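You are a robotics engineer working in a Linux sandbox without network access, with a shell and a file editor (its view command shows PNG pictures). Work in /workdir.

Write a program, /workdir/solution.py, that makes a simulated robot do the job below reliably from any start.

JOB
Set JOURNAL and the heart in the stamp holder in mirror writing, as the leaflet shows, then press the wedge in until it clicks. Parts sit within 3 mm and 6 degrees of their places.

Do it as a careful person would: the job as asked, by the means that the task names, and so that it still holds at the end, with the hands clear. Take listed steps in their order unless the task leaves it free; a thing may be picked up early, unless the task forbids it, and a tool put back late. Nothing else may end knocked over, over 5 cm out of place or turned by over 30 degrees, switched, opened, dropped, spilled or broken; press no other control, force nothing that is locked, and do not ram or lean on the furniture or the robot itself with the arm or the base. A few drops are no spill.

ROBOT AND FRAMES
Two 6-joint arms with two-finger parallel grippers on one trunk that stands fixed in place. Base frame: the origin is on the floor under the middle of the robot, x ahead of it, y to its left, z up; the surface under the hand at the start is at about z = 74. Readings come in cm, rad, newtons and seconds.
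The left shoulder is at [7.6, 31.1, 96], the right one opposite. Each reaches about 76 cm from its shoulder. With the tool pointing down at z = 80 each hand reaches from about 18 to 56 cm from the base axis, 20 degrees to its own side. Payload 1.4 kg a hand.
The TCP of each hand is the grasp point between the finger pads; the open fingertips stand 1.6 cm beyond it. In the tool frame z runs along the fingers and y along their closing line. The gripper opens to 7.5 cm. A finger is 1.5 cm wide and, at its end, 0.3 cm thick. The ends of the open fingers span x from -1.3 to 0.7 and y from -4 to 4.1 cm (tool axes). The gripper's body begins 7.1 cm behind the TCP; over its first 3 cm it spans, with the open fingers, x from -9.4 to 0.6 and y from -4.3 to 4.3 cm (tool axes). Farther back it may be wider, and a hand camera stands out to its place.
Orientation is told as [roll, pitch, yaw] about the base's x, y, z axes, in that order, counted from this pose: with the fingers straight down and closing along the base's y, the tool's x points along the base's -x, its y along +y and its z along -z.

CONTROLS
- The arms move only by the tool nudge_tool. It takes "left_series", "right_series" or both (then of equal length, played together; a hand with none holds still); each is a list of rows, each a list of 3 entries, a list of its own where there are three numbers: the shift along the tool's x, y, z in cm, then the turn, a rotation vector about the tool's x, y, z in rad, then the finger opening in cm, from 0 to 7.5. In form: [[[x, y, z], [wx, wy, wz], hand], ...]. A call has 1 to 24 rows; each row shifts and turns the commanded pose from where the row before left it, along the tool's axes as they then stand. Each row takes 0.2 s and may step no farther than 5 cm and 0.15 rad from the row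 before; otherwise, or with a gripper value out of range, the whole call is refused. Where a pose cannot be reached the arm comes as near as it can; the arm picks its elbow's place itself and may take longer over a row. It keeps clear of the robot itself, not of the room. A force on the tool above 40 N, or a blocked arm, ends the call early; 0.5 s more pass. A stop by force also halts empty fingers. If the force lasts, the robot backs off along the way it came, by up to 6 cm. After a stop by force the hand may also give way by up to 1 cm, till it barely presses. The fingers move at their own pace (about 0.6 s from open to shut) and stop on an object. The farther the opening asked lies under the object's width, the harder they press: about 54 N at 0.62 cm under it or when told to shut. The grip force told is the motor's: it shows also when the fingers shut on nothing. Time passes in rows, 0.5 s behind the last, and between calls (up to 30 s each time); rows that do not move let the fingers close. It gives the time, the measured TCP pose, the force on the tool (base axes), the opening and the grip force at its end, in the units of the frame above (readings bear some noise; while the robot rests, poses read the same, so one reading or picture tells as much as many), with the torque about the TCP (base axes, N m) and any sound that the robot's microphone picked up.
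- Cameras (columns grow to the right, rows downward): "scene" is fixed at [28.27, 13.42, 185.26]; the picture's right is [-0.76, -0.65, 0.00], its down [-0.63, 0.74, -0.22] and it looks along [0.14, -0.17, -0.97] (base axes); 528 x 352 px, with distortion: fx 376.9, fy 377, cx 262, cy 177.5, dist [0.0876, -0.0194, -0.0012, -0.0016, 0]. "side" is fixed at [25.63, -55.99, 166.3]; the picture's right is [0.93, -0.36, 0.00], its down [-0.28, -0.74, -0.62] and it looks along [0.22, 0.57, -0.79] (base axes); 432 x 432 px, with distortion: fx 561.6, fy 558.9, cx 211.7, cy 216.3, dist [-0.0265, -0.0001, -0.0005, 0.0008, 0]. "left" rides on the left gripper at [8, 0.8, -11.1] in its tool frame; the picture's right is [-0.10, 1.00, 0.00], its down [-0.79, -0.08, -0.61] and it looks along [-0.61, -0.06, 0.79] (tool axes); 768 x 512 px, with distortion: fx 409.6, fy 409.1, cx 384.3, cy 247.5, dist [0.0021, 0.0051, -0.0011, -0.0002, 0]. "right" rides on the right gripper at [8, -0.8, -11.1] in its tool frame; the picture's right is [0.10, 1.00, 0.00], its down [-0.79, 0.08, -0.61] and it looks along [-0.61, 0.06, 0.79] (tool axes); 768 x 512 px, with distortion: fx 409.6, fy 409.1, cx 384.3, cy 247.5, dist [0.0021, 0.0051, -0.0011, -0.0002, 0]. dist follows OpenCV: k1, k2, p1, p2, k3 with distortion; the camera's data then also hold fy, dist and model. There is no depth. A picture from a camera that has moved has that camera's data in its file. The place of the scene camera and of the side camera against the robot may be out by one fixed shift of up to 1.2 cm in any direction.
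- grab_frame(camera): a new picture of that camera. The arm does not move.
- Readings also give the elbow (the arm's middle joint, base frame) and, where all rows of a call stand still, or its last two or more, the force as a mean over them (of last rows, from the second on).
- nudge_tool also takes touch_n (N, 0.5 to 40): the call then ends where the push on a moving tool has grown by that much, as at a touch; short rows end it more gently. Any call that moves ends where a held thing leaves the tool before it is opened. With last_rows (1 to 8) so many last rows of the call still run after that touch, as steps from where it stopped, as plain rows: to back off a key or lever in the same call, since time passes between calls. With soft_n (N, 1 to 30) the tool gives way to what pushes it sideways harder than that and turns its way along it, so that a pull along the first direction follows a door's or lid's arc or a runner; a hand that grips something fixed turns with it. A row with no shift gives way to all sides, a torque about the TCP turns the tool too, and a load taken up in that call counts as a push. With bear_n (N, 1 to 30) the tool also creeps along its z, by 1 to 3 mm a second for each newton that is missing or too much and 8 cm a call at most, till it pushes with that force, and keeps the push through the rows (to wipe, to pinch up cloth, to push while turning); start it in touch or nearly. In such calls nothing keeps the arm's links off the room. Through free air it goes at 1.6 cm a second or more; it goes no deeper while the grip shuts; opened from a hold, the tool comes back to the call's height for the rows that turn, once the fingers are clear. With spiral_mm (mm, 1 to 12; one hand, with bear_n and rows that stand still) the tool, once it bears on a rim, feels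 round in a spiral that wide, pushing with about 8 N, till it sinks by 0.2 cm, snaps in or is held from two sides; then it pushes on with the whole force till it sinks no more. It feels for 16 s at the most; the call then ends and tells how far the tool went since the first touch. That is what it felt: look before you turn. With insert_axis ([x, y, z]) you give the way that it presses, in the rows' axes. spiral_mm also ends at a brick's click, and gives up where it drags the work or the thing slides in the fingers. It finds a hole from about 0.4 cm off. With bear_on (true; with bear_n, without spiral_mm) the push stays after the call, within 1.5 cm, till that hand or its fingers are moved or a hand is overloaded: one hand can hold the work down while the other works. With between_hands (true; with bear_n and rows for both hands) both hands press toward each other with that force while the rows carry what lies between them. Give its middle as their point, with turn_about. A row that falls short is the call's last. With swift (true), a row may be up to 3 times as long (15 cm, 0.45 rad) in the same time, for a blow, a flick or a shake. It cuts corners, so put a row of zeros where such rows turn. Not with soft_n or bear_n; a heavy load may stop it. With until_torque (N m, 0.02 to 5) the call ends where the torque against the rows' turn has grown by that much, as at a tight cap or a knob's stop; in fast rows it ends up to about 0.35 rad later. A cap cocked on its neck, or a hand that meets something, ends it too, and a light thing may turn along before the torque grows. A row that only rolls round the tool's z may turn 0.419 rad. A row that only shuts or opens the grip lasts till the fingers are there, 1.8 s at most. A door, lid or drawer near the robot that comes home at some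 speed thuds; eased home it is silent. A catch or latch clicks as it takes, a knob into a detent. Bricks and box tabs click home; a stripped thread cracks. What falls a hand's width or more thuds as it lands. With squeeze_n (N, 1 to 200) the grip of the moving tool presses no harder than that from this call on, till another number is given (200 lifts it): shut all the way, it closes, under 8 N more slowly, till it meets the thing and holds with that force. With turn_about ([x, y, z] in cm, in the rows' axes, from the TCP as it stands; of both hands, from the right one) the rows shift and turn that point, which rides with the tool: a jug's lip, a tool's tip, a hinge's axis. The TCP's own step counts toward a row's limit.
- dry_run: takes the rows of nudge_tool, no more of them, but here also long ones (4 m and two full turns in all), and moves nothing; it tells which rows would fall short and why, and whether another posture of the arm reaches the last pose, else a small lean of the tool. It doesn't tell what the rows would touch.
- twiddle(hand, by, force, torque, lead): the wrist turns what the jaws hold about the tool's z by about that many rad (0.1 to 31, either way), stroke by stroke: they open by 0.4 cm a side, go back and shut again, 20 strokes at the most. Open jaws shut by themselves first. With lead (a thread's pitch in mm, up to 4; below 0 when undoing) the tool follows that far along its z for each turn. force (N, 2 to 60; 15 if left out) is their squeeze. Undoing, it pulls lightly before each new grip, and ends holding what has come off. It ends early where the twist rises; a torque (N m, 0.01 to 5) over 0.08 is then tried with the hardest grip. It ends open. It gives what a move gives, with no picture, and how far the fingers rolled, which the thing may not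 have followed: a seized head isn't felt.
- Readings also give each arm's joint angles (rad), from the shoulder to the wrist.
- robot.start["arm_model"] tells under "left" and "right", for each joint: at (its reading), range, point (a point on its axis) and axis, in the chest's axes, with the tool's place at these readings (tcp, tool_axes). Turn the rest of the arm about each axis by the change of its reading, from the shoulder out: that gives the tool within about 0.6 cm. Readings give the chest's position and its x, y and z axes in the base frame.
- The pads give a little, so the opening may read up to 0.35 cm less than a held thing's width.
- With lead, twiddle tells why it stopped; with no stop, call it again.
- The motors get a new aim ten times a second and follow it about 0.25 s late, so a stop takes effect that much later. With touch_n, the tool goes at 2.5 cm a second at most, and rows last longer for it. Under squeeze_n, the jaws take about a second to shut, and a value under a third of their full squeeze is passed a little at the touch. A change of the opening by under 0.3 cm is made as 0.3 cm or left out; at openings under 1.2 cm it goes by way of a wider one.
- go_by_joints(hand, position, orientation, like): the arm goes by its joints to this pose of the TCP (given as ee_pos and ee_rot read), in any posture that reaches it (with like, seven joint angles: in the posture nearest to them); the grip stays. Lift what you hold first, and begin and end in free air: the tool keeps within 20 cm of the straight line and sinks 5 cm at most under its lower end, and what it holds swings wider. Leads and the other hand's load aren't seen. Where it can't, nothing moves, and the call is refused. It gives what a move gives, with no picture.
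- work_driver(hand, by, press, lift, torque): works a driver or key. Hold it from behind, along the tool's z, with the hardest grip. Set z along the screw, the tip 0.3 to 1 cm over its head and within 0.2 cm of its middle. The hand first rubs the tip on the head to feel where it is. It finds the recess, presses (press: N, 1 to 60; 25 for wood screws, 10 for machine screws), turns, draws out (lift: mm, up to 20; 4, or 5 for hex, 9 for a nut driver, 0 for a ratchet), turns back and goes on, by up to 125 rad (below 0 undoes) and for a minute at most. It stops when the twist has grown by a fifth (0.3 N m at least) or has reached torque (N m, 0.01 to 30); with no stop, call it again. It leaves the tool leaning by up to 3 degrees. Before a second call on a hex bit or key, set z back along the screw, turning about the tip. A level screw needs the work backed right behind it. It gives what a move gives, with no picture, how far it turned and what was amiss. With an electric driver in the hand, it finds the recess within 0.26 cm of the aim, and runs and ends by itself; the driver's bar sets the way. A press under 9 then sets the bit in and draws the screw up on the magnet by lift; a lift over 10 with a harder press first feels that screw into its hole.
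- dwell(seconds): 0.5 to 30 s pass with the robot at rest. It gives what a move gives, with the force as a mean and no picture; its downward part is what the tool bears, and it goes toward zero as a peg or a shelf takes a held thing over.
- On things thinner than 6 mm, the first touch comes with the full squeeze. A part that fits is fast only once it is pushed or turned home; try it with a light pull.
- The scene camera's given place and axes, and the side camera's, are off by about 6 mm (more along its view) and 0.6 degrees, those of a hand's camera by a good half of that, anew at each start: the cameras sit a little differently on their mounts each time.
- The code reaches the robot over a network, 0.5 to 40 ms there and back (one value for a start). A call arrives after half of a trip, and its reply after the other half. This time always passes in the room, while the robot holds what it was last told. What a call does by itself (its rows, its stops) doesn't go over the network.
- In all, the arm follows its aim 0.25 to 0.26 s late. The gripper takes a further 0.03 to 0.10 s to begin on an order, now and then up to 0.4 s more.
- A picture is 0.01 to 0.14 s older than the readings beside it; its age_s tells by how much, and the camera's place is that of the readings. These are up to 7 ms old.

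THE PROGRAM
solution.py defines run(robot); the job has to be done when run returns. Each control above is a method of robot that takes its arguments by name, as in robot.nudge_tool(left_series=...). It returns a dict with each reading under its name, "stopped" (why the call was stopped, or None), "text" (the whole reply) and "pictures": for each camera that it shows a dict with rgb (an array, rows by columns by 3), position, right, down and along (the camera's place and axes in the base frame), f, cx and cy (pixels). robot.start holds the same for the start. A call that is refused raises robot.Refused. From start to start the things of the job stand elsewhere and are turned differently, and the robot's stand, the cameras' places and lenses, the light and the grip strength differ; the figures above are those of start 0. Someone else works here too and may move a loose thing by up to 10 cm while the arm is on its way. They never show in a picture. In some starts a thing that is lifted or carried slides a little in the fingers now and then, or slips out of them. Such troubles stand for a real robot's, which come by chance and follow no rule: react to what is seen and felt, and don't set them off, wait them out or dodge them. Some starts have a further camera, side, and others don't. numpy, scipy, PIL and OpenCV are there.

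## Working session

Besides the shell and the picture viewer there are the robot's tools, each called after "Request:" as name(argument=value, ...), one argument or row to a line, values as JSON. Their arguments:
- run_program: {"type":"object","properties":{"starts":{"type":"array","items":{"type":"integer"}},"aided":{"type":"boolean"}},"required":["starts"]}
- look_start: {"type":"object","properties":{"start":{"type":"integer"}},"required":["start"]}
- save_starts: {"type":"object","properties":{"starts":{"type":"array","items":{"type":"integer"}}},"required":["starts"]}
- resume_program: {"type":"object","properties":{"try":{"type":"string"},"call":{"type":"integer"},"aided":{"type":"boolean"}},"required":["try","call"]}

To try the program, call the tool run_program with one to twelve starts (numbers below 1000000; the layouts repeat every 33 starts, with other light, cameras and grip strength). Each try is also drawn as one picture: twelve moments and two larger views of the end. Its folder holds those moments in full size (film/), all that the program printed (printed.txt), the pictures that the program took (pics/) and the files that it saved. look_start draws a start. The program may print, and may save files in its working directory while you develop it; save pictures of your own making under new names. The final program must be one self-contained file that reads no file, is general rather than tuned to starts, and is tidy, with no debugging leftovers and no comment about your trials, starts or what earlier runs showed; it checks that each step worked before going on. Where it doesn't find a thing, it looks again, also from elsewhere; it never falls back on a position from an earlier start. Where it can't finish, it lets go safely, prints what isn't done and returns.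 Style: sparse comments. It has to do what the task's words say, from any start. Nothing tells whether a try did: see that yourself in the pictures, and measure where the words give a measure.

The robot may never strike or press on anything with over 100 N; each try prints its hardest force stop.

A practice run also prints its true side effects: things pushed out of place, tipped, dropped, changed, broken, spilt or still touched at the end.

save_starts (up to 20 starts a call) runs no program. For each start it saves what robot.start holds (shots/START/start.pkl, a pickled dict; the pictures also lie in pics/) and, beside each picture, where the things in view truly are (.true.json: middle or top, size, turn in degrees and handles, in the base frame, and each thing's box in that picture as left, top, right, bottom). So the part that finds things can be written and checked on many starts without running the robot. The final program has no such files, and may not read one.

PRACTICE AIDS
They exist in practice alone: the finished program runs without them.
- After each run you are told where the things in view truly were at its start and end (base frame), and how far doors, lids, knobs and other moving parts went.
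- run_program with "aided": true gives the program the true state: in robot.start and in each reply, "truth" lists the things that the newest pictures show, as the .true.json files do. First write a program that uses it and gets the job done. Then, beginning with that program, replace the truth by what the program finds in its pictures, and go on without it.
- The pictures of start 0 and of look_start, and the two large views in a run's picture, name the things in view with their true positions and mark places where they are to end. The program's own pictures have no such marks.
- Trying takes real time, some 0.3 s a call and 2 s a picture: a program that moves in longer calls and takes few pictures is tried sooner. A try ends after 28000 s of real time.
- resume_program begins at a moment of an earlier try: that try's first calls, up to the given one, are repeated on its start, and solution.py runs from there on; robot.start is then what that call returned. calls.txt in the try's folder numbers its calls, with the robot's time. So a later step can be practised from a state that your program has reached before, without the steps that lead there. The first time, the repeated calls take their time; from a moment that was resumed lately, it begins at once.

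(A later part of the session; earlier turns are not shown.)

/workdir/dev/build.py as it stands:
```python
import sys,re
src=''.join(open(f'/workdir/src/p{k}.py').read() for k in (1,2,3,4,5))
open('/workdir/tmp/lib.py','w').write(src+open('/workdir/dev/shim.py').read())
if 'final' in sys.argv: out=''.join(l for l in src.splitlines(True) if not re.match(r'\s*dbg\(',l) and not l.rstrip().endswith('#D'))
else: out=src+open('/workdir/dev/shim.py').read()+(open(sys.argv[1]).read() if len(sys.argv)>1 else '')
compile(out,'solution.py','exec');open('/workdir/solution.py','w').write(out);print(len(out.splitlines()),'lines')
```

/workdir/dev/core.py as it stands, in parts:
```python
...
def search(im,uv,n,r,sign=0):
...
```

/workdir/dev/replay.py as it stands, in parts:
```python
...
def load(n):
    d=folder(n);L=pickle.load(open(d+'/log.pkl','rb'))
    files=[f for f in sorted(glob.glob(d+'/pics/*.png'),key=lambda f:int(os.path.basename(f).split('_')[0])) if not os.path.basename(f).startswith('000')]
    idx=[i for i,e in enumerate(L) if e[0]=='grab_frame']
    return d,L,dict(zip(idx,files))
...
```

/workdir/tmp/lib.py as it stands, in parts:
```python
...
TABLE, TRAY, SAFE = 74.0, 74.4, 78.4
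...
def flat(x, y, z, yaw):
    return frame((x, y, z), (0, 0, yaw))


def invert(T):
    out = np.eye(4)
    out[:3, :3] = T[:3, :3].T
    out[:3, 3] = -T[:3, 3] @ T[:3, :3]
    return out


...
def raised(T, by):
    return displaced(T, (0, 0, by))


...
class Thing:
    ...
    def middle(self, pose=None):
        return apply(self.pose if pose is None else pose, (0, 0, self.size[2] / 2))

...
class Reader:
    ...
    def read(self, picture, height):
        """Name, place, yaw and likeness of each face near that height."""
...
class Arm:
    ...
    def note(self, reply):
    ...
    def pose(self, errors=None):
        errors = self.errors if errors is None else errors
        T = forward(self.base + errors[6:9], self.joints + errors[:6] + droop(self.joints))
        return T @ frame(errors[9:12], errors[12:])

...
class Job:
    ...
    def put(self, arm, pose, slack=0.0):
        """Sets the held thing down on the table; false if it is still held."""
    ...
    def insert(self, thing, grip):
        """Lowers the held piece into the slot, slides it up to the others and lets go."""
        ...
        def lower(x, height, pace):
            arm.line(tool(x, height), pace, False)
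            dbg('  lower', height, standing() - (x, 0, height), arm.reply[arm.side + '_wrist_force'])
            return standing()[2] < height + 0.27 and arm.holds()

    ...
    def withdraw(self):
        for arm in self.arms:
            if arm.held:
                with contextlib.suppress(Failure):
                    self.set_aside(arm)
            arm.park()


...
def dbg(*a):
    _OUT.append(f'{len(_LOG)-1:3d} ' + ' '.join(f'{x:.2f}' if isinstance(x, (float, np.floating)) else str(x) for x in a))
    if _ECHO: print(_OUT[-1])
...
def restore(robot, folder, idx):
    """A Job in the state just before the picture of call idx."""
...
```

View /workdir/tmp/a.png

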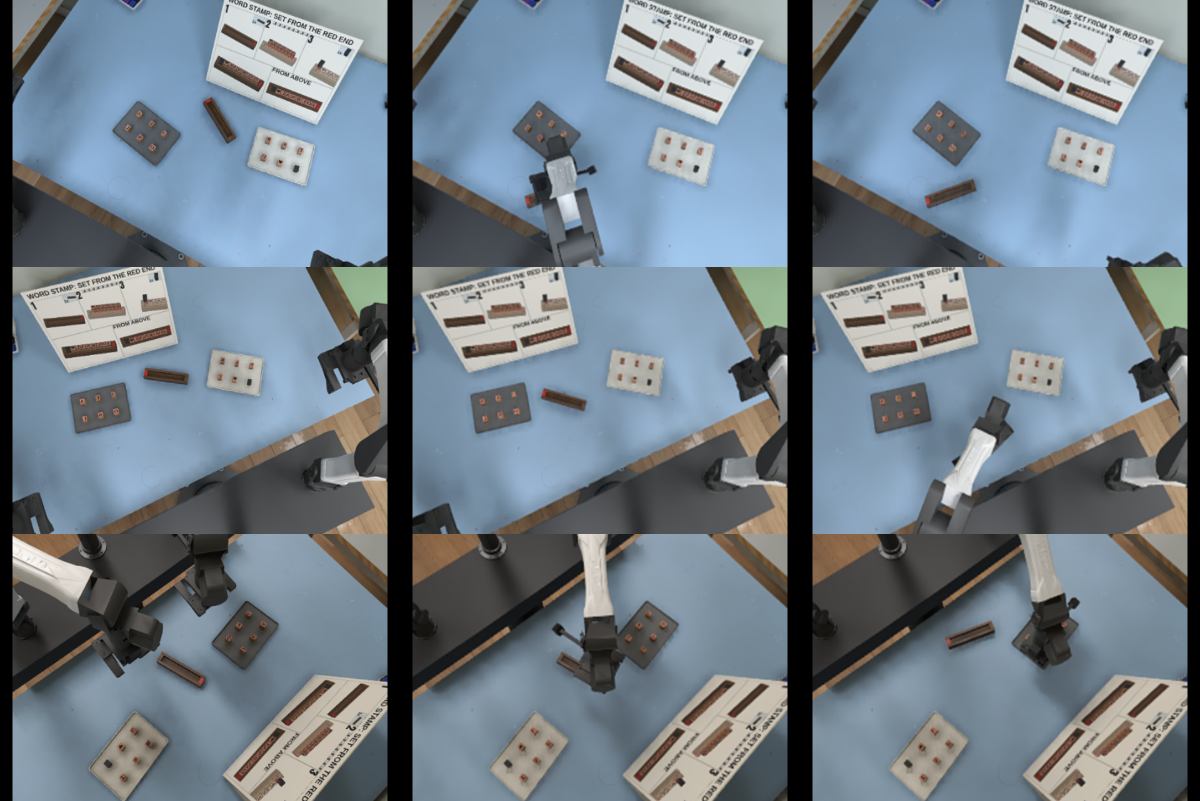

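```bash
cd /workdir && cat > tmp/x1.py <<'E'

def _run(robot):
    job, arm = restore(robot, '/workdir/runs/039_start145', 24)
    for a in job.arms:
        a.note(robot.start)
    arm.command = arm.read
    goal = flat(30.5, 2, TABLE, -np.pi / 2)
    if _BLIND:
        job.scene.inspect = lambda *a: None
    print('put', job.put(arm, goal), arm.held, job.holder.pose[:3, 3])
    job.withdraw()
    print('\n'.join(_OUT))
_BLIND = False
E
python dev/build.py tmp/x1.py
```

```text
1793 lines
```

Request:
resume_program(
  try="038_start145",
  call=23,
  aided=true,
)

```text
start 145: the program ran to its end; ended at 64 s after 12 calls; force stops 0; side effects: none; picture: runs/040_start145/film.png
truly, at the start (base frame, cm): stamp holder middle [63.8, 0.1, 75.0], turned -134.0 degrees; letter j block middle [60.9, 23.7, 75.6], turned -65.0 degrees; letter o block middle [55.5, 21.2, 75.6], turned -65.0 degrees; letter u block middle [44.3, -19.7, 75.6], turned -64.0 degrees; letter r block middle [49.6, -17.0, 75.6], turned -64.0 degrees; letter n block middle [53.1, 26.2, 75.6], turned -65.0 degrees; letter a block middle [56.2, 33.7, 75.6], turned -65.0 degrees; letter l block middle [50.8, 31.2, 75.6], turned -65.0 degrees; heart block middle [46.7, -24.6, 75.6], turned -64.0 degrees; locking wedge middle [49.1, -29.6, 75.5], turned -64.0 degrees; white type tray middle [49.4, -23.3, 74.4], turned -64.0 degrees; letter s block middle [52.1, -22.0, 75.6], turned -64.0 degrees; letter t block middle [54.5, -26.9, 75.6], turned -64.0 degrees; grey type tray middle [55.8, 27.4, 74.4], turned -65.0 degrees; letter e block middle [58.6, 28.7, 75.6], turned -65.0 degrees
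truly, at the end (base frame, cm): stamp holder middle [31.2, 2.0, 75.0], turned -89.0 degrees; letter j block middle [60.9, 23.7, 75.6], turned -65.0 degrees; letter o block middle [55.5, 21.2, 75.6], turned -65.0 degrees; letter u block middle [44.3, -19.7, 75.6], turned -64.0 degrees; letter r block middle [49.6, -17.0, 75.6], turned -64.0 degrees; letter n block middle [53.1, 26.2, 75.6], turned -65.0 degrees; letter a block middle [56.2, 33.7, 75.6], turned -65.0 degrees; letter l block middle [50.8, 31.2, 75.6], turned -65.0 degrees; heart block middle [46.7, -24.6, 75.6], turned -64.0 degrees; locking wedge middle [49.1, -29.6, 75.5], turned -64.0 degrees; white type tray middle [49.4, -23.3, 74.4], turned -64.0 degrees; letter t block middle [54.5, -26.9, 75.6], turned -64.0 degrees; letter s block middle [52.1, -22.0, 75.6], turned -64.0 degrees; grey type tray middle [55.8, 27.4, 74.4], turned -65.0 degrees; letter e block middle [58.6, 28.7, 75.6], turned -65.0 degrees
put True None [30.79  2.04 74.  ]
  0 PUT holder [30.5  2.  74. ] -1.57
  2   hand holder 0.57 276 [ 0.43 -0.    0.48  0.    0.01 -0.  ]
  2  look right   w [0. 0. 0.]
  4   down [0.13 0.03 0.28]
  8    holder 0.64 291 ends 29 29 True 74.48 74.96
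  8  look right ho0.6  w [0.01 0.   0.01]
calls 10 real 14
```

```bash
cd /workdir && sed -i 's/^_BLIND = False/_BLIND = True/' tmp/x1.py && python dev/build.py tmp/x1.py
```

```text
1793 lines
```

Request:
resume_program(
  try="038_start145",
  call=23,
  aided=true,
)

```text
start 145: the program ran to its end; ended at 63 s after 11 calls; force stops 0; side effects: none; picture: runs/041_start145/film.png
truly, at the start (base frame, cm): stamp holder middle [63.8, 0.1, 75.0], turned -134.0 degrees; letter j block middle [60.9, 23.7, 75.6], turned -65.0 degrees; letter o block middle [55.5, 21.2, 75.6], turned -65.0 degrees; letter u block middle [44.3, -19.7, 75.6], turned -64.0 degrees; letter r block middle [49.6, -17.0, 75.6], turned -64.0 degrees; letter n block middle [53.1, 26.2, 75.6], turned -65.0 degrees; letter a block middle [56.2, 33.7, 75.6], turned -65.0 degrees; letter l block middle [50.8, 31.2, 75.6], turned -65.0 degrees; heart block middle [46.7, -24.6, 75.6], turned -64.0 degrees; locking wedge middle [49.1, -29.6, 75.5], turned -64.0 degrees; white type tray middle [49.4, -23.3, 74.4], turned -64.0 degrees; letter s block middle [52.1, -22.0, 75.6], turned -64.0 degrees; letter t block middle [54.5, -26.9, 75.6], turned -64.0 degrees; grey type tray middle [55.8, 27.4, 74.4], turned -65.0 degrees; letter e block middle [58.6, 28.7, 75.6], turned -65.0 degrees
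truly, at the end (base frame, cm): stamp holder middle [31.1, 2.0, 75.0], turned -89.0 degrees; letter j block middle [60.9, 23.7, 75.6], turned -65.0 degrees; letter o block middle [55.5, 21.2, 75.6], turned -65.0 degrees; letter u block middle [44.3, -19.7, 75.6], turned -64.0 degrees; letter r block middle [49.6, -17.0, 75.6], turned -64.0 degrees; letter n block middle [53.1, 26.2, 75.6], turned -65.0 degrees; letter a block middle [56.2, 33.7, 75.6], turned -65.0 degrees; letter l block middle [50.8, 31.2, 75.6], turned -65.0 degrees; heart block middle [46.7, -24.6, 75.6], turned -64.0 degrees; locking wedge middle [49.1, -29.6, 75.5], turned -64.0 degrees; white type tray middle [49.4, -23.3, 74.4], turned -64.0 degrees; letter t block middle [54.5, -26.9, 75.6], turned -64.0 degrees; letter s block middle [52.1, -22.0, 75.6], turned -64.0 degrees; grey type tray middle [55.8, 27.4, 74.4], turned -65.0 degrees; letter e block middle [58.6, 28.7, 75.6], turned -65.0 degrees
put True None [30.75  2.07 74.  ]
  0 PUT holder [30.5  2.  74. ] -1.57
  2  look right   w [0. 0. 0.]
  3   down [0.06 0.04 0.12]
  7    holder 0.63 297 ends 31 32 True 74.84 75.02
  7  look right ho0.6  w [0.01 0.   0.01]
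calls 9 real 12
```

```bash
cd /workdir && python - <<'E'
import pickle,numpy as np
for r,rng in (('040_start145',range(0,7)),('041_start145',range(0,6)),('039_start145',range(23,28))):
    L=pickle.load(open(f'runs/{r}/log.pkl','rb'))
    for i in rng:
        n,k,x=L[i]; h=[t for t in x.get('truth',[]) if 'holder' in t['name']]
        print(r[:3],i,n[:5],len(k.get('right_series',[])),x['right_ee_pos'],x['right_wrist_force'],x['right_opening'],(h[0]['centre'],h[0]['tilt']) if h and n!='nudge_tool' else '')
E
```

```text
040 0 start 0 [30.8, 2.71, 78.34] [-1.5, -0.2, 0.9] 3.47 ([30.7, 1.7, 75.8], 2)
040 1 nudge 10 [30.94, 2.92, 78.51] [0.0, -0.1, 0.9] 3.47 Traceback (most recent call last):
  File "<stdin>", line 6, in <module>
KeyError: 'right_ee_pos'
```

```bash
cd /workdir && python - <<'E'
import pickle,numpy as np
for r,rng in (('040_start145',range(0,7)),('041_start145',range(0,6)),('039_start145',range(23,28))):
    L=pickle.load(open(f'runs/{r}/log.pkl','rb'))
    for i in rng:
        n,k,x=L[i]; h=[t for t in x.get('truth',[]) if 'holder' in t['name']]
        print(r[:3],i,n[:5],len(k.get('right_series',[])),x.get('right_ee_pos'),x.get('right_wrist_force'),x.get('right_opening'),(h[0]['centre'],h[0]['tilt']) if h and n!='nudge_tool' else '')
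E
```

```text
040 0 start 0 [30.8, 2.71, 78.34] [-1.5, -0.2, 0.9] 3.47 ([30.7, 1.7, 75.8], 2)
040 1 nudge 10 [30.94, 2.92, 78.51] [0.0, -0.1, 0.9] 3.47 
040 2 grab_ 0 None None None ([31.0, 1.8, 75.9], 1)
040 3 nudge 3 [31.12, 2.97, 77.64] [-0.3, -0.2, 2.9] 3.47 
040 4 nudge 1 [31.17, 2.95, 77.65] [-4.2, -2.3, 3.7] 3.47 
040 5 nudge 1 [31.14, 3.01, 77.67] [-1.3, -1.4, 1.9] 5.26 
040 6 nudge 5 [31.31, 1.27, 79.49] [1.4, 1.8, -0.7] 5.26 
041 0 start 0 [30.76, 2.77, 78.35] [-0.7, 0.2, 0.2] 3.55 ([30.7, 1.8, 76.6], 1)
041 1 nudge 10 [30.93, 2.94, 78.54] [0.6, 0.3, 0.0] 3.55 
041 2 grab_ 0 None None None ([31.0, 1.8, 76.7], 1)
041 3 nudge 5 [30.99, 3.09, 76.85] [-1.0, -0.8, 2.1] 3.55 
041 4 nudge 1 [31.04, 3.2, 76.91] [0.2, -0.4, 1.8] 5.23 
041 5 nudge 5 [31.27, 1.44, 78.75] [0.3, 1.0, -1.5] 5.23 
039 23 nudge 24 [30.62, 2.68, 78.56] [-0.7, -0.6, 0.9] 3.55 
039 24 grab_ 0 None None None ([30.6, 1.6, 76.8], 1)
039 25 nudge 5 [30.83, 3.12, 76.84] [-1.0, -0.1, 0.9] 3.55 
039 26 nudge 1 [30.85, 3.08, 76.68] [-1.0, -0.7, 1.8] 5.23 
039 27 nudge 5 [31.1, 1.4, 78.63] [2.1, 4.8, -3.1] 5.23 
```

```bash
cd /workdir && python - <<'E'
s=open('tmp/x1.py').read()
s=s.replace("    if _BLIND:\n","""    z = [t for t in robot.start['truth'] if 'holder' in t['name']][0]['centre'][2]
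    pose = arm.pose() @ invert(arm.grip)
    arm.grip = invert(raised(pose, z + 1.0 - job.holder.middle(pose)[2])) @ arm.pose()
    print('true z', z)
    if _BLIND:
""")
open('tmp/x1.py','w').write(s)
E
python dev/build.py tmp/x1.py
```

```text
1797 lines
```

Request:
resume_program(
  try="038_start145",
  call=23,
  aided=true,
)

```text
start 145: the program ran to its end; ended at 64 s after 12 calls; force stops 0; side effects: none; picture: runs/042_start145/film.png
truly, at the start (base frame, cm): stamp holder middle [63.8, 0.1, 75.0], turned -134.0 degrees; letter j block middle [60.9, 23.7, 75.6], turned -65.0 degrees; letter o block middle [55.5, 21.2, 75.6], turned -65.0 degrees; letter u block middle [44.3, -19.7, 75.6], turned -64.0 degrees; letter r block middle [49.6, -17.0, 75.6], turned -64.0 degrees; letter n block middle [53.1, 26.2, 75.6], turned -65.0 degrees; letter a block middle [56.2, 33.7, 75.6], turned -65.0 degrees; letter l block middle [50.8, 31.2, 75.6], turned -65.0 degrees; heart block middle [46.7, -24.6, 75.6], turned -64.0 degrees; locking wedge middle [49.1, -29.6, 75.5], turned -64.0 degrees; white type tray middle [49.4, -23.3, 74.4], turned -64.0 degrees; letter s block middle [52.1, -22.0, 75.6], turned -64.0 degrees; letter t block middle [54.5, -26.9, 75.6], turned -64.0 degrees; grey type tray middle [55.8, 27.4, 74.4], turned -65.0 degrees; letter e block middle [58.6, 28.7, 75.6], turned -65.0 degrees
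truly, at the end (base frame, cm): stamp holder middle [31.4, 2.4, 75.0], turned -90.0 degrees; letter j block middle [60.9, 23.7, 75.6], turned -65.0 degrees; letter o block middle [55.5, 21.2, 75.6], turned -65.0 degrees; letter u block middle [44.3, -19.7, 75.6], turned -64.0 degrees; letter r block middle [49.6, -17.0, 75.6], turned -64.0 degrees; letter n block middle [53.1, 26.2, 75.6], turned -65.0 degrees; letter a block middle [56.2, 33.7, 75.6], turned -65.0 degrees; letter l block middle [50.8, 31.2, 75.6], turned -65.0 degrees; heart block middle [46.7, -24.6, 75.6], turned -64.0 degrees; locking wedge middle [49.1, -29.6, 75.5], turned -64.0 degrees; white type tray middle [49.4, -23.3, 74.4], turned -64.0 degrees; letter t block middle [54.5, -26.9, 75.6], turned -64.0 degrees; letter s block middle [52.1, -22.0, 75.6], turned -64.0 degrees; grey type tray middle [55.8, 27.4, 74.4], turned -65.0 degrees; letter e block middle [58.6, 28.7, 75.6], turned -65.0 degrees
true z 76.2
put True None [31.03  2.44 74.  ]
  0 PUT holder [30.5  2.  74. ] -1.57
  2  look right   w [0. 0. 0.]
  4   down [0.24 0.41 0.89]
  8    holder 0.69 311 ends 40 40 True 75.68 75.57
  8  look right ho0.7  w [0.01 0.   0.01]
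calls 10 real 15
```

```bash
cd /workdir && python dev/build.py
```

```text
1780 lines
```

Request:
run_program(
  starts=[145,138,153,155,81,17,125,101],
  aided=true,
)

```text
start 145: the program ran to its end; ended at 487 s after 315 calls; force stops 0; side effects: none; picture: runs/043_start145/film.png
truly, at the start (base frame, cm): stamp holder middle [63.8, 0.1, 75.0], turned -134.0 degrees; letter j block middle [60.9, 23.7, 75.6], turned -65.0 degrees; letter o block middle [55.5, 21.2, 75.6], turned -65.0 degrees; letter u block middle [44.3, -19.7, 75.6], turned -64.0 degrees; letter r block middle [49.6, -17.0, 75.6], turned -64.0 degrees; letter n block middle [53.1, 26.2, 75.6], turned -65.0 degrees; letter a block middle [56.2, 33.7, 75.6], turned -65.0 degrees; letter l block middle [50.8, 31.2, 75.6], turned -65.0 degrees; heart block middle [46.7, -24.6, 75.6], turned -64.0 degrees; locking wedge middle [49.1, -29.6, 75.5], turned -64.0 degrees; white type tray middle [49.4, -23.3, 74.4], turned -64.0 degrees; letter s block middle [52.1, -22.0, 75.6], turned -64.0 degrees; letter t block middle [54.5, -26.9, 75.6], turned -64.0 degrees; grey type tray middle [55.8, 27.4, 74.4], turned -65.0 degrees; letter e block middle [58.6, 28.7, 75.6], turned -65.0 degrees
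truly, at the end (base frame, cm): stamp holder middle [32.1, -2.2, 75.0], turned -91.0 degrees; letter j block middle [32.0, -8.6, 76.2], turned -91.0 degrees; letter o block middle [32.0, -7.1, 76.2], turned -91.0 degrees; letter u block middle [32.0, -5.4, 76.2], turned -91.0 degrees; letter r block middle [32.1, -3.8, 76.2], turned -91.0 degrees; letter n block middle [32.1, -2.1, 76.2], turned -91.0 degrees; letter a block middle [32.2, -0.5, 76.2], turned -91.0 degrees; letter l block middle [32.2, 1.0, 76.2], turned -91.0 degrees; heart block middle [32.2, 2.5, 76.2], turned -91.0 degrees; locking wedge middle [32.2, 4.0, 76.1], turned 89.0 degrees; white type tray middle [49.4, -23.3, 74.4], turned -64.0 degrees; letter t block middle [54.5, -26.9, 75.6], turned -64.0 degrees; letter s block middle [52.1, -22.0, 75.6], turned -64.0 degrees; grey type tray middle [55.8, 27.4, 74.4], turned -65.0 degrees; letter e block middle [58.6, 28.7, 75.6], turned -65.0 degrees
done
calls 316 real 432

start 138: the program ran to its end; ended at 457 s after 300 calls; force stops 0; side effects: none; picture: runs/043_start138/film.png
truly, at the start (base frame, cm): stamp holder middle [62.4, -7.7, 75.0], turned 57.0 degrees; letter j block middle [49.2, 7.1, 75.6], turned -101.0 degrees; letter o block middle [43.3, 8.3, 75.6], turned -101.0 degrees; letter u block middle [57.2, -26.5, 75.6], turned -83.0 degrees; letter r block middle [63.1, -25.7, 75.6], turned -83.0 degrees; letter n block middle [44.4, 13.7, 75.6], turned -101.0 degrees; letter a block middle [51.4, 17.9, 75.6], turned -101.0 degrees; letter l block middle [45.5, 19.1, 75.6], turned -101.0 degrees; heart block middle [57.9, -32.0, 75.6], turned -83.0 degrees; locking wedge middle [58.6, -37.4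, 75.5], turned -83.0 degrees; grey type tray middle [47.3, 13.1, 74.4], turned -101.0 degrees
truly, at the end (base frame, cm): stamp holder middle [30.6, -0.8, 75.0], turned -90.0 degrees; letter j block middle [30.6, -7.2, 76.2], turned -90.0 degrees; letter o block middle [30.6, -5.8, 76.2], turned -90.0 degrees; letter u block middle [30.6, -4.1, 76.2], turned -90.0 degrees; letter r block middle [30.5, -2.5, 76.2], turned -90.0 degrees; letter n block middle [30.6, -0.8, 76.2], turned -90.0 degrees; letter a block middle [30.5, 0.8, 76.2], turned -90.0 degrees; letter l block middle [30.5, 2.3, 76.2], turned -90.0 degrees; heart block middle [30.5, 3.8, 76.2], turned -90.0 degrees; locking wedge middle [30.5, 5.4, 76.1], turned -90.0 degrees; white type tray middle [60.9, -31.6, 74.4], turned -83.0 degrees; letter t block middle [64.6, -36.6, 75.6], turned -83.0 degrees
done
calls 301 real 411

start 153: the program ran to its end; ended at 465 s after 309 calls; force stops 0; side effects: none; picture: runs/043_start153/film.png
truly, at the start (base frame, cm): stamp holder middle [57.1, -0.3, 75.0], turned 59.0 degrees; letter j block middle [58.4, 19.7, 75.6], turned -101.0 degrees; letter o block middle [52.5, 20.8, 75.6], turned -101.0 degrees; letter u block middle [48.6, -18.5, 75.6], turned -124.0 degrees; letter r block middle [53.6, -21.8, 75.6], turned -124.0 degrees; letter n block middle [53.5, 26.2, 75.6], turned -101.0 degrees; letter a block middle [60.5, 30.5, 75.6], turned -101.0 degrees; letter l block middle [54.6, 31.6, 75.6], turned -101.0 degrees; heart block middle [45.6, -23.1, 75.6], turned -124.0 degrees; locking wedge middle [42.6, -27.7, 75.5], turned -124.0 degrees; letter t block middle [47.5, -31.0, 75.6], turned -124.0 degrees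; letter s block middle [50.6, -26.4, 75.6], turned -124.0 degrees; white type tray middle [48.1, -24.8, 74.4], turned -124.0 degrees; grey type tray middle [56.5, 25.7, 74.4], turned -101.0 degrees
truly, at the end (base frame, cm): stamp holder middle [30.4, -1.2, 75.0], turned -90.0 degrees; letter j block middle [30.4, -7.5, 76.2], turned -90.0 degrees; letter o block middle [30.4, -6.0, 76.2], turned -90.0 degrees; letter u block middle [30.4, -4.3, 76.2], turned -90.0 degrees; letter r block middle [30.4, -2.7, 76.2], turned -90.0 degrees; letter n block middle [30.4, -1.0, 76.2], turned -90.0 degrees; letter a block middle [30.4, 0.6, 76.2], turned -90.0 degrees; letter l block middle [30.4, 2.1, 76.2], turned -90.0 degrees; heart block middle [30.4, 3.6, 76.2], turned -90.0 degrees; locking wedge middle [30.4, 5.1, 76.1], turned -90.0 degrees; letter t block middle [47.5, -31.0, 75.6], turned -124.0 degrees; white type tray middle [48.1, -24.8, 74.4], turned -124.0 degrees; letter s block middle [50.6, -26.4, 75.6], turned -124.0 degrees; grey type tray middle [56.5, 25.7, 74.4], turned -101.0 degrees
done
calls 310 real 422

start 155: the program ran to its end; ended at 435 s after 291 calls; force stops 0; side effects: none; picture: runs/043_start155/film.png
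truly, at the start (base frame, cm): stamp holder middle [40.6, 0.0, 75.0], turned 21.0 degrees; letter j block middle [48.6, 19.5, 75.6], turned -78.0 degrees; letter o block middle [42.7, 18.3, 75.6], turned -78.0 degrees; letter u block middle [46.3, -22.3, 75.6], turned -77.0 degrees; letter r block middle [52.2, -20.9, 75.6], turned -77.0 degrees; letter n block middle [41.6, 23.7, 75.6], turned -78.0 degrees; letter a block middle [46.4, 30.3, 75.6], turned -78.0 degrees; letter l block middle [40.5, 29.1, 75.6], turned -78.0 degrees; heart block middle [47.6, -27.6, 75.6], turned -77.0 degrees; locking wedge middle [48.9, -33.0, 75.5], turned -77.0 degrees; grey type tray middle [44.5, 24.3, 74.4], turned -78.0 degrees; letter e block middle [47.5, 24.9, 75.6], turned -78.0 degrees; white type tray middle [50.5, -26.9, 74.4], turned -77.0 degrees; letter s block middle [53.4, -26.2, 75.6], turned -77.0 degrees; letter t block middle [54.7, -31.6, 75.6], turned -77.0 degrees
truly, at the end (base frame, cm): stamp holder middle [31.8, -0.7, 75.0], turned -89.0 degrees; letter j block middle [32.0, -7.1, 76.2], turned -89.0 degrees; letter o block middle [31.9, -5.6, 76.2], turned -89.0 degrees; letter u block middle [31.9, -4.0, 76.2], turned -89.0 degrees; letter r block middle [31.9, -2.3, 76.2], turned -89.0 degrees; letter n block middle [31.8, -0.7, 76.2], turned -89.0 degrees; letter a block middle [31.8, 0.9, 76.2], turned -89.0 degrees; letter l block middle [31.8, 2.4, 76.2], turned -89.0 degrees; heart block middle [31.8, 3.9, 76.2], turned -89.0 degrees; locking wedge middle [31.7, 5.6, 76.1], turned 91.0 degrees; grey type tray middle [44.5, 24.3, 74.4], turned -78.0 degrees; letter e block middle [47.5, 24.9, 75.6], turned -78.0 degrees; white type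 tray middle [50.5, -26.9, 74.4], turned -77.0 degrees; letter t block middle [54.7, -31.6, 75.6], turned -77.0 degrees; letter s block middle [53.4, -26.2, 75.6], turned -77.0 degrees
done
calls 292 real 398

start 81: the program ran to its end; ended at 237 s after 141 calls; force stops 0; side effects: none; picture: runs/043_start81/film.png
truly, at the start (base frame, cm): stamp holder middle [44.9, -4.8, 75.0], turned 108.0 degrees; letter j block middle [63.7, 9.0, 75.6], turned -91.0 degrees; letter o block middle [57.7, 9.1, 75.6], turned -91.0 degrees; letter u block middle [43.2, -23.8, 75.6], turned -72.0 degrees; letter r block middle [49.0, -22.0, 75.6], turned -72.0 degrees; letter n block middle [57.8, 14.6, 75.6], turned -91.0 degrees; letter a block middle [63.9, 20.0, 75.6], turned -91.0 degrees; letter l block middle [57.9, 20.1, 75.6], turned -91.0 degrees; heart block middle [44.9, -29.1, 75.6], turned -72.0 degrees; locking wedge middle [46.6, -34.3, 75.5], turned -72.0 degrees; white type tray middle [47.8, -28.1, 74.4], turned -72.0 degrees; letter t block middle [52.3, -32.5, 75.6], turned -72.0 degrees; letter s block middle [50.6, -27.2, 75.6], turned -72.0 degrees
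truly, at the end (base frame, cm): stamp holder middle [31.4, 1.9, 75.0], turned -89.0 degrees; letter j block middle [31.5, -2.8, 75.6], turned -89.0 degrees; letter o block middle [57.7, 9.1, 75.6], turned -91.0 degrees; letter u block middle [43.2, -23.8, 75.6], turned -72.0 degrees; letter r block middle [49.0, -22.0, 75.6], turned -72.0 degrees; letter n block middle [57.8, 14.6, 75.6], turned -91.0 degrees; letter a block middle [63.9, 20.0, 75.6], turned -91.0 degrees; letter l block middle [57.9, 20.1, 75.6], turned -91.0 degrees; heart block middle [44.9, -29.1, 75.6], turned -72.0 degrees; locking wedge middle [46.6, -34.3, 75.5], turned -72.0 degrees; white type tray middle [47.8, -28.1, 74.4], turned -72.0 degrees; letter t block middle [52.3, -32.5, 75.6], turned -72.0 degrees; letter s block middle [50.6, -27.2, 75.6], turned -72.0 degrees
the holder slipped out of the fingers
stopped: cannot find the J
not done: set the O, set the U, set the R, set the N, set the A, set the L, set the heart, set the wedge, press the wedge in
calls 142 real 192

start 17: the program ran to its end; ended at 433 s after 274 calls; force stops 0; side effects: none; picture: runs/043_start17/film.png
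truly, at the start (base frame, cm): stamp holder middle [44.9, 0.1, 75.0], turned 33.0 degrees; letter j block middle [50.3, 16.0, 75.6], turned -119.0 degrees; letter o block middle [45.1, 18.9, 75.6], turned -119.0 degrees; letter u block middle [35.8, -24.0, 75.6], turned -62.0 degrees; letter r block middle [41.1, -21.2, 75.6], turned -62.0 degrees; letter n block middle [47.7, 23.7, 75.6], turned -119.0 degrees; letter a block middle [55.7, 25.5, 75.6], turned -119.0 degrees; letter l block middle [50.4, 28.5, 75.6], turned -119.0 degrees; heart block middle [38.4, -28.9, 75.6], turned -62.0 degrees; locking wedge middle [41.0, -33.7, 75.5], turned -62.0 degrees; letter s block middle [43.7, -26.1, 75.6], turned -62.0 degrees; white type tray middle [41.1, -27.5, 74.4], turned -62.0 degrees; letter t block middle [46.3, -30.9, 75.6], turned -62.0 degrees; grey type tray middle [50.4, 22.2, 74.4], turned -119.0 degrees; letter e block middle [53.0, 20.8, 75.6], turned -119.0 degrees
truly, at the end (base frame, cm): stamp holder middle [30.4, -1.4, 75.0], turned -89.0 degrees; letter j block middle [30.5, -7.7, 76.2], turned -89.0 degrees; letter o block middle [30.5, -6.3, 76.2], turned -89.0 degrees; letter u block middle [30.5, -4.6, 76.2], turned -89.0 degrees; letter r block middle [30.5, -3.0, 76.2], turned -89.0 degrees; letter n block middle [30.4, -1.3, 76.2], turned -89.0 degrees; letter a block middle [30.4, 0.3, 76.2], turned -89.0 degrees; letter l block middle [30.4, 1.8, 76.2], turned -89.0 degrees; heart block middle [30.4, 3.3, 76.2], turned -89.0 degrees; locking wedge middle [30.4, 4.9, 76.1], turned 91.0 degrees; white type tray middle [41.1, -27.5, 74.4], turned -62.0 degrees; letter t block middle [46.3, -30.9, 75.6], turned -62.0 degrees; letter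 s block middle [43.7, -26.1, 75.6], turned -62.0 degrees; grey type tray middle [50.4, 22.2, 74.4], turned -119.0 degrees; letter e block middle [53.0, 20.8, 75.6], turned -119.0 degrees
done
calls 275 real 388

start 125: the program ran to its end; ended at 428 s after 278 calls; force stops 0; side effects: none; picture: runs/043_start125/film.png
truly, at the start (base frame, cm): stamp holder middle [55.5, -4.0, 75.0], turned 82.0 degrees; letter j block middle [49.4, 14.5, 75.6], turned -106.0 degrees; letter o block middle [43.7, 16.1, 75.6], turned -106.0 degrees; letter u block middle [47.8, -24.5, 75.6], turned -108.0 degrees; letter r block middle [53.6, -26.4, 75.6], turned -108.0 degrees; letter n block middle [45.2, 21.4, 75.6], turned -106.0 degrees; letter a block middle [52.4, 25.1, 75.6], turned -106.0 degrees; letter l block middle [46.7, 26.7, 75.6], turned -106.0 degrees; heart block middle [46.2, -29.8, 75.6], turned -108.0 degrees; locking wedge middle [44.5, -35.0, 75.5], turned -108.0 degrees; white type tray middle [49.0, -30.7, 74.4], turned -108.0 degrees; letter s block middle [51.9, -31.6, 75.6], turned -108.0 degrees; grey type tray middle [48.0, 20.6, 74.4], turned -106.0 degrees; letter t block middle [50.2, -36.8, 75.6], turned -108.0 degrees; letter e block middle [50.9, 19.8, 75.6], turned -106.0 degrees
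truly, at the end (base frame, cm): stamp holder middle [30.4, -1.9, 75.0], turned -90.0 degrees; letter j block middle [30.4, -8.3, 76.2], turned -90.0 degrees; letter o block middle [30.4, -6.8, 76.2], turned -90.0 degrees; letter u block middle [30.4, -5.2, 76.2], turned -90.0 degrees; letter r block middle [30.4, -3.6, 76.2], turned -90.0 degrees; letter n block middle [30.5, -1.9, 76.2], turned -90.0 degrees; letter a block middle [30.5, -0.3, 76.2], turned -90.0 degrees; letter l block middle [30.5, 1.2, 76.2], turned -90.0 degrees; heart block middle [30.5, 2.7, 76.2], turned -90.0 degrees; locking wedge middle [30.5, 4.3, 76.1], turned 90.0 degrees; letter t block middle [50.2, -36.8, 75.6], turned -108.0 degrees; white type tray middle [49.0, -30.7, 74.4], turned -108.0 degrees; letter s block middle [51.9, -31.6, 75.6], turned -108.0 degrees; grey type tray middle [48.0, 20.6, 74.4], turned -106.0 degrees; letter e block middle [50.9, 19.8, 75.6], turned -106.0 degrees
done
calls 279 real 385

start 101: the program ran to its end; ended at 480 s after 299 calls; force stops 0; side effects: none; picture: runs/043_start101/film.png
truly, at the start (base frame, cm): stamp holder middle [55.2, -7.9, 75.0], turned -91.0 degrees; letter j block middle [41.8, 19.5, 75.6], turned -127.0 degrees; letter o block middle [37.1, 23.2, 75.6], turned -127.0 degrees; letter u block middle [40.7, -15.8, 75.6], turned -103.0 degrees; letter r block middle [46.6, -17.1, 75.6], turned -103.0 degrees; letter n block middle [40.4, 27.6, 75.6], turned -127.0 degrees; letter a block middle [48.5, 28.3, 75.6], turned -127.0 degrees; letter l block middle [43.7, 31.9, 75.6], turned -127.0 degrees; heart block middle [39.5, -21.1, 75.6], turned -103.0 degrees; locking wedge middle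 [38.3, -26.5, 75.5], turned -103.0 degrees; letter e block middle [45.2, 23.9, 75.6], turned -127.0 degrees; grey type tray middle [42.8, 25.7, 74.4], turned -127.0 degrees; white type tray middle [42.5, -21.8, 74.4], turned -103.0 degrees; letter s block middle [45.4, -22.4, 75.6], turned -103.0 degrees; letter t block middle [44.2, -27.8, 75.6], turned -103.0 degrees
truly, at the end (base frame, cm): stamp holder middle [31.3, -2.1, 75.0], turned -92.0 degrees; letter j block middle [31.0, -8.3, 76.2], turned -92.0 degrees; letter o block middle [31.1, -6.9, 76.2], turned -92.0 degrees; letter u block middle [31.2, -5.2, 76.2], turned -92.0 degrees; letter r block middle [31.2, -3.6, 76.2], turned -92.0 degrees; letter n block middle [31.3, -1.9, 76.2], turned -92.0 degrees; letter a block middle [31.3, -0.3, 76.2], turned -92.0 degrees; letter l block middle [31.4, 1.2, 76.2], turned -92.0 degrees; heart block middle [31.4, 2.7, 76.2], turned -92.0 degrees; locking wedge middle [31.5, 4.2, 76.1], turned 88.0 degrees; letter t block middle [44.2, -27.8, 75.6], turned -103.0 degrees; grey type tray middle [42.8, 25.7, 74.4], turned -127.0 degrees; letter e block middle [45.2, 23.9, 75.6], turned -127.0 degrees; white type tray middle [42.5, -21.8, 74.4], turned -103.0 degrees; letter s block middle [45.4, -22.4, 75.6], turned -103.0 degrees
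done
calls 300 real 432
```

```bash
cd /workdir && grep -v -e ends -e like runs/043_start81/dbg.txt | awk '/PICK J/{p=1} p' | head -48 | cut -c1-150
```

```text
 48 PICK J left [63.28  8.18 74.4 ] -1.60 tilt 0.60 span 1.20 at [-0.   -0.65  2.57]
 51  look left O1.0 A0.9 J0.9 E0.9  w [-0.04 -0.02  0.01]
 56  at grip [ 0.11 -0.09  0.17]
 57  shut 1.12 [0.45 0.05 0.35]
 58   hand J 0.22 23 [ 0.01  0.01  0.03  0.   -0.02  0.  ]
 58  look left   w [0. 0. 0.]
 58 PUT J [43.  4. 74.] -0.79
 60   hand J 0.50 24 [ 0.01  0.   -0.01  0.    0.01  0.  ]
 60  look left   w [0. 0. 0.]
 61   down [-0.09  0.08  0.03]
 65  look left J0.9  w [0.   0.   0.01]
 65 PICK J right [42.97  4.13 74.  ] -0.81 tilt 0.00 span 1.80 at [-0.2   0.    3.09]
 69  look right ho0.8 J1.0  w [-0.02  0.01 -0.01]
 72  at grip [ 0.01 -0.05  0.02]
 73  shut 1.68 [0.02 0.12 0.28]
 74   hand J 0.52 27 [-0.27 -0.01 -0.16  0.   -0.01 -0.  ]
 74  look right ho0.7  w [ 0.01 -0.01  0.02]
 76   hand J 0.56 27 [-0.01  0.   -0.    0.   -0.   -0.  ]
 76  look right ho0.7  w [-0. -0.  0.]
 76 INSERT J [ 3.61 -0.02  4.69] 0.06
 78   lower 2.85 [ 0.02  0.08 -0.03] [-0.1, 0.7, 2.4]
 79   hand J 0.56 27 [ 0. -0. -0.  0.  0. -0.]
 79  look right ho0.7  w [-0.02 -0.   -0.02]
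 79   hover [-0.03  0.09  2.89]
 81   ready [ 0.05 -0.05  2.61]
 82   lower 1.60 [-0.11  0.08 -0.04] [0.6, -0.3, 0.5]
 83   slid [0.21 0.05 1.59] [-1.6, -3.1, 0.5]
 84   lower 1.29 [-0.   -0.01  0.04] [-0.8, -1.4, 0.4]
 88  look right ho0.7  w [-0.01 -0.    0.02]
 88 find J [30.35 -5.19]
 90  look right ho0.7  w [-0.01  0.02 -0.01]
 92  look right ho0.8  w [-0.    0.   -0.01]
 94  look right ho0.7  w [-0.02  0.01 -0.01]
 96 find J [ 33.95 -51.46]
 98  look right   w [0. 0. 0.]
100  look right   w [0. 0. 0.]
102  look right   w [0. 0. 0.]
102 find J [ 25.83 -50.28]
104  look right   w [0. 0. 0.]
106  look right   w [0. 0. 0.]
108  look right   w [0. 0. 0.]
108 find J [30 34]
111  look left ho0.7  w [-0.   -0.   -0.01]
111 find J [47 34]
113  look left ho0.8  w [-0.01  0.   -0.  ]
113 find J [64 34]
115  look left A0.7 L0.9  w [-0.01 -0.   -0.01]
115 find J [30 17]
```

```bash
cd /workdir && python - <<'E'
import pickle,numpy as np
L=pickle.load(open('runs/043_start81/log.pkl','rb'))
for i in range(69,89):
    n,k,x=L[i]; h=[t for t in x.get('truth',[]) if t['name'] in('letter j block','stamp holder')]
    if n=='grab_frame': print(i,[(t['centre'],t.get('tilt'),t['yaw']) for t in h])
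    else: print(i,len(k.get('right_series',[])),x.get('right_ee_pos'),x.get('right_ee_rot'),x.get('right_wrist_force'),x.get('right_opening'),x['time_s'])
E
python dev/sn.py 3 3 043_start81:74:320,100,460,250 043_start81:76 043_start81:79 >/dev/null
```

```text
69 [([31.3, 2.1, 75.0], 0, -89.0), ([43.6, 5.5, 75.3], 0, -46.0)]
70 5 [43.52, 5.73, 79.46] [-0.056, -0.061, 2.309] [-2.8, -2.4, 1.3] 3.44 122.8
71 1 [43.29, 6.03, 79.47] [-0.058, -0.061, 2.312] [2.2, 1.9, -1.2] 3.44 123.5
72 5 [43.06, 6.41, 77.11] [-0.054, -0.061, 2.313] [1.5, -1.2, 0.3] 3.44 125.0
73 1 [42.98, 6.26, 76.86] [-0.053, -0.061, 2.312] [-2.4, -3.0, 0.7] 1.68 125.9
74 [([31.3, 2.1, 75.0], 0, -89.0), ([43.5, 5.4, 75.3], 0, -46.0)]
75 15 [30.47, -0.39, 81.28] [0.017, -0.08, 1.557] [2.4, 1.6, -0.5] 1.68 129.8
76 [([31.3, 2.1, 75.0], 0, -89.0), ([31.3, -1.4, 79.8], 0, -89.0)]
77 3 [30.72, -2.5, 80.7] [0.014, -0.08, 1.544] [-0.8, 1.8, 0.1] 1.68 131.3
78 5 [30.67, -2.32, 79.4] [0.011, -0.085, 1.548] [-0.1, 0.7, 2.4] 1.68 132.8
79 [([31.3, 2.1, 75.0], 0, -89.0), ([31.5, -3.3, 78.1], 0, -89.0)]
80 3 [30.59, -2.47, 78.98] [0.016, -0.087, 1.55] [-2.4, -2.3, 0.5] 1.68 134.2
81 3 [30.59, -2.43, 79.12] [0.016, -0.084, 1.552] [-0.4, 0.4, -0.4] 1.68 135.3
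82 6 [30.71, -2.27, 78.08] [0.011, -0.091, 1.551] [0.6, -0.3, 0.5] 1.68 137.0
83 7 [30.76, -3.55, 78.1] [0.007, -0.091, 1.552] [-1.6, -3.1, 0.5] 1.68 138.9
84 3 [30.65, -3.47, 77.83] [0.012, -0.085, 1.552] [-0.8, -1.4, 0.4] 1.68 140.0
85 1 [30.7, -3.43, 77.83] [0.011, -0.089, 1.55] [-1.0, 0.2, 0.7] 3.4 140.9
86 7 [30.69, -3.51, 80.64] [0.01, -0.084, 1.548] [-0.3, 0.7, -1.7] 3.4 142.8
87 7 [28.76, 4.16, 83.53] [-0.016, 0.112, 2.091] [-1.5, -4.1, -0.1] 7.48 144.8
88 [([31.4, 1.9, 75.0], 0, -89.0), ([31.5, -2.8, 75.6], 90, -89.0)]
```

View /workdir/tmp/a.png

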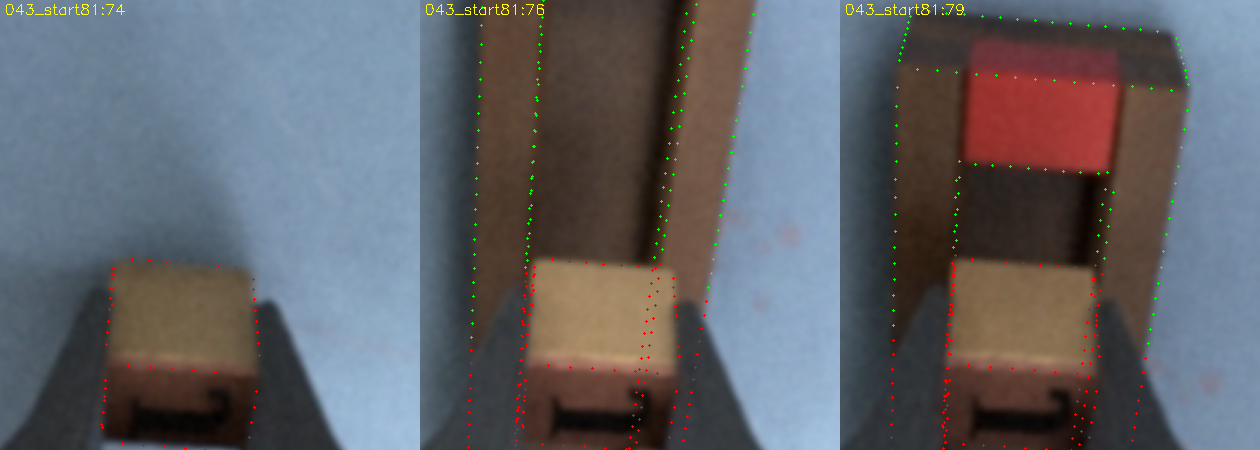

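```bash
cd /workdir && cat > dev/rel.py <<'E'
import sys,glob,re,pickle,os,numpy as np
sys.path.insert(0,'/workdir/tmp')
rows=[]
for r in sorted(glob.glob(f'/workdir/runs/{sys.argv[1]}_*')):
    if not os.path.exists(r+'/snap.pkl'): continue
    L=pickle.load(open(r+'/log.pkl','rb')); S=pickle.load(open(r+'/snap.pkl','rb'))
    T=open(r+'/dbg.txt').read().splitlines(); prev=''
    for l in T:
        i=int(l.split()[0]) if l.split()[0].isdigit() else 0
        v=lambda: np.array(re.search(r'\[(.*?)\]',l).group(1).split(),float)
        if ' PICK ' in l: name,side=l.split()[2:4]
        if 'at grip' in l: g0=v()
        if ' shut ' in l: g1=v()
        if ' hover ' in l: hv=i
        if ' lower ' in l and ' slid ' in prev:
            H=float(l.split()[2]); key='heart block' if name=='heart' else 'locking wedge' if name=='wedge' else f'letter {name.lower()} block'
            t=[t for t in L[hv][2].get('truth',[]) if t['name']==key]
            if t and hv in S:
                true=t[0]['foot_top_z'][0]*0+t[0]['centre'][2]-(1.1 if name=='wedge' else 1.25)+L[i][2][side+'_ee_pos'][2]-L[hv-1][2][side+'_ee_pos'][2]-75
                grip=S[hv]['arms'][side=='right']['grip']
                rows.append((r[14:],name,side,H,H+v()[2]-1,true,grip[2,3]-1.69,g0[2],g1[2],grip[0,3]))
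        prev=l
pickle.dump(rows,open('/workdir/tmp/rel.pkl','wb'))
B=[r for r in rows if r[1]!='wedge']; A=np.array([r[3:] for r in B]); np.set_printoptions(precision=2,suppress=True)
print(len(B)); 
for k,n in enumerate('target est true tips at shut'.split()): print(n,np.percentile(A[:,k],[0,1,5,25,50,75,95,99,100]))
for r in sorted([r for r in B if r[1]=='J'],key=lambda r:-r[5])[:8]: print(r[:3],np.array(r[3:]))
E
python dev/rel.py '0[34][0-9]'
```

```text
498
target [1.   1.   1.   1.   1.   1.   1.07 1.14 1.34]
est [-0.06  0.01  0.05  0.13  0.18  0.25  0.36  0.45  0.61]
true [-0.14 -0.09 -0.06 -0.02  0.02  0.08  0.25  0.35  0.43]
tips [0.91 1.11 1.18 1.27 1.34 1.41 1.52 1.6  1.97]
at [-0.84 -0.13 -0.11 -0.06 -0.01  0.04  0.1   0.14  0.31]
shut [-0.75 -0.25 -0.12 -0.03  0.04  0.09  0.17  0.25  0.38]
('043_start81', 'J', 'right') [1.29 0.33 0.28 0.96 0.02 0.28 0.07]
('030_start81', 'J', 'right') [ 1.34  0.39  0.21  0.91 -0.01  0.38  0.02]
('033_start86', 'J', 'left') [ 1.    0.01  0.2   1.75 -0.15 -0.63 -1.11]
('033_start83', 'J', 'left') [ 1.    0.28  0.13  1.32  0.03  0.12 -0.51]
('043_start138', 'J', 'left') [ 1.   -0.06  0.12  1.54 -0.03 -0.3  -0.82]
('030_start91', 'J', 'right') [ 1.    0.44  0.11  1.5  -0.11 -0.03 -0.36]
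('030_start80', 'J', 'left') [ 1.14  0.11  0.1   1.11 -0.02  0.26 -0.76]
('035_start111', 'J', 'left') [ 1.    0.09  0.1   1.38  0.01  0.01 -0.63]
```

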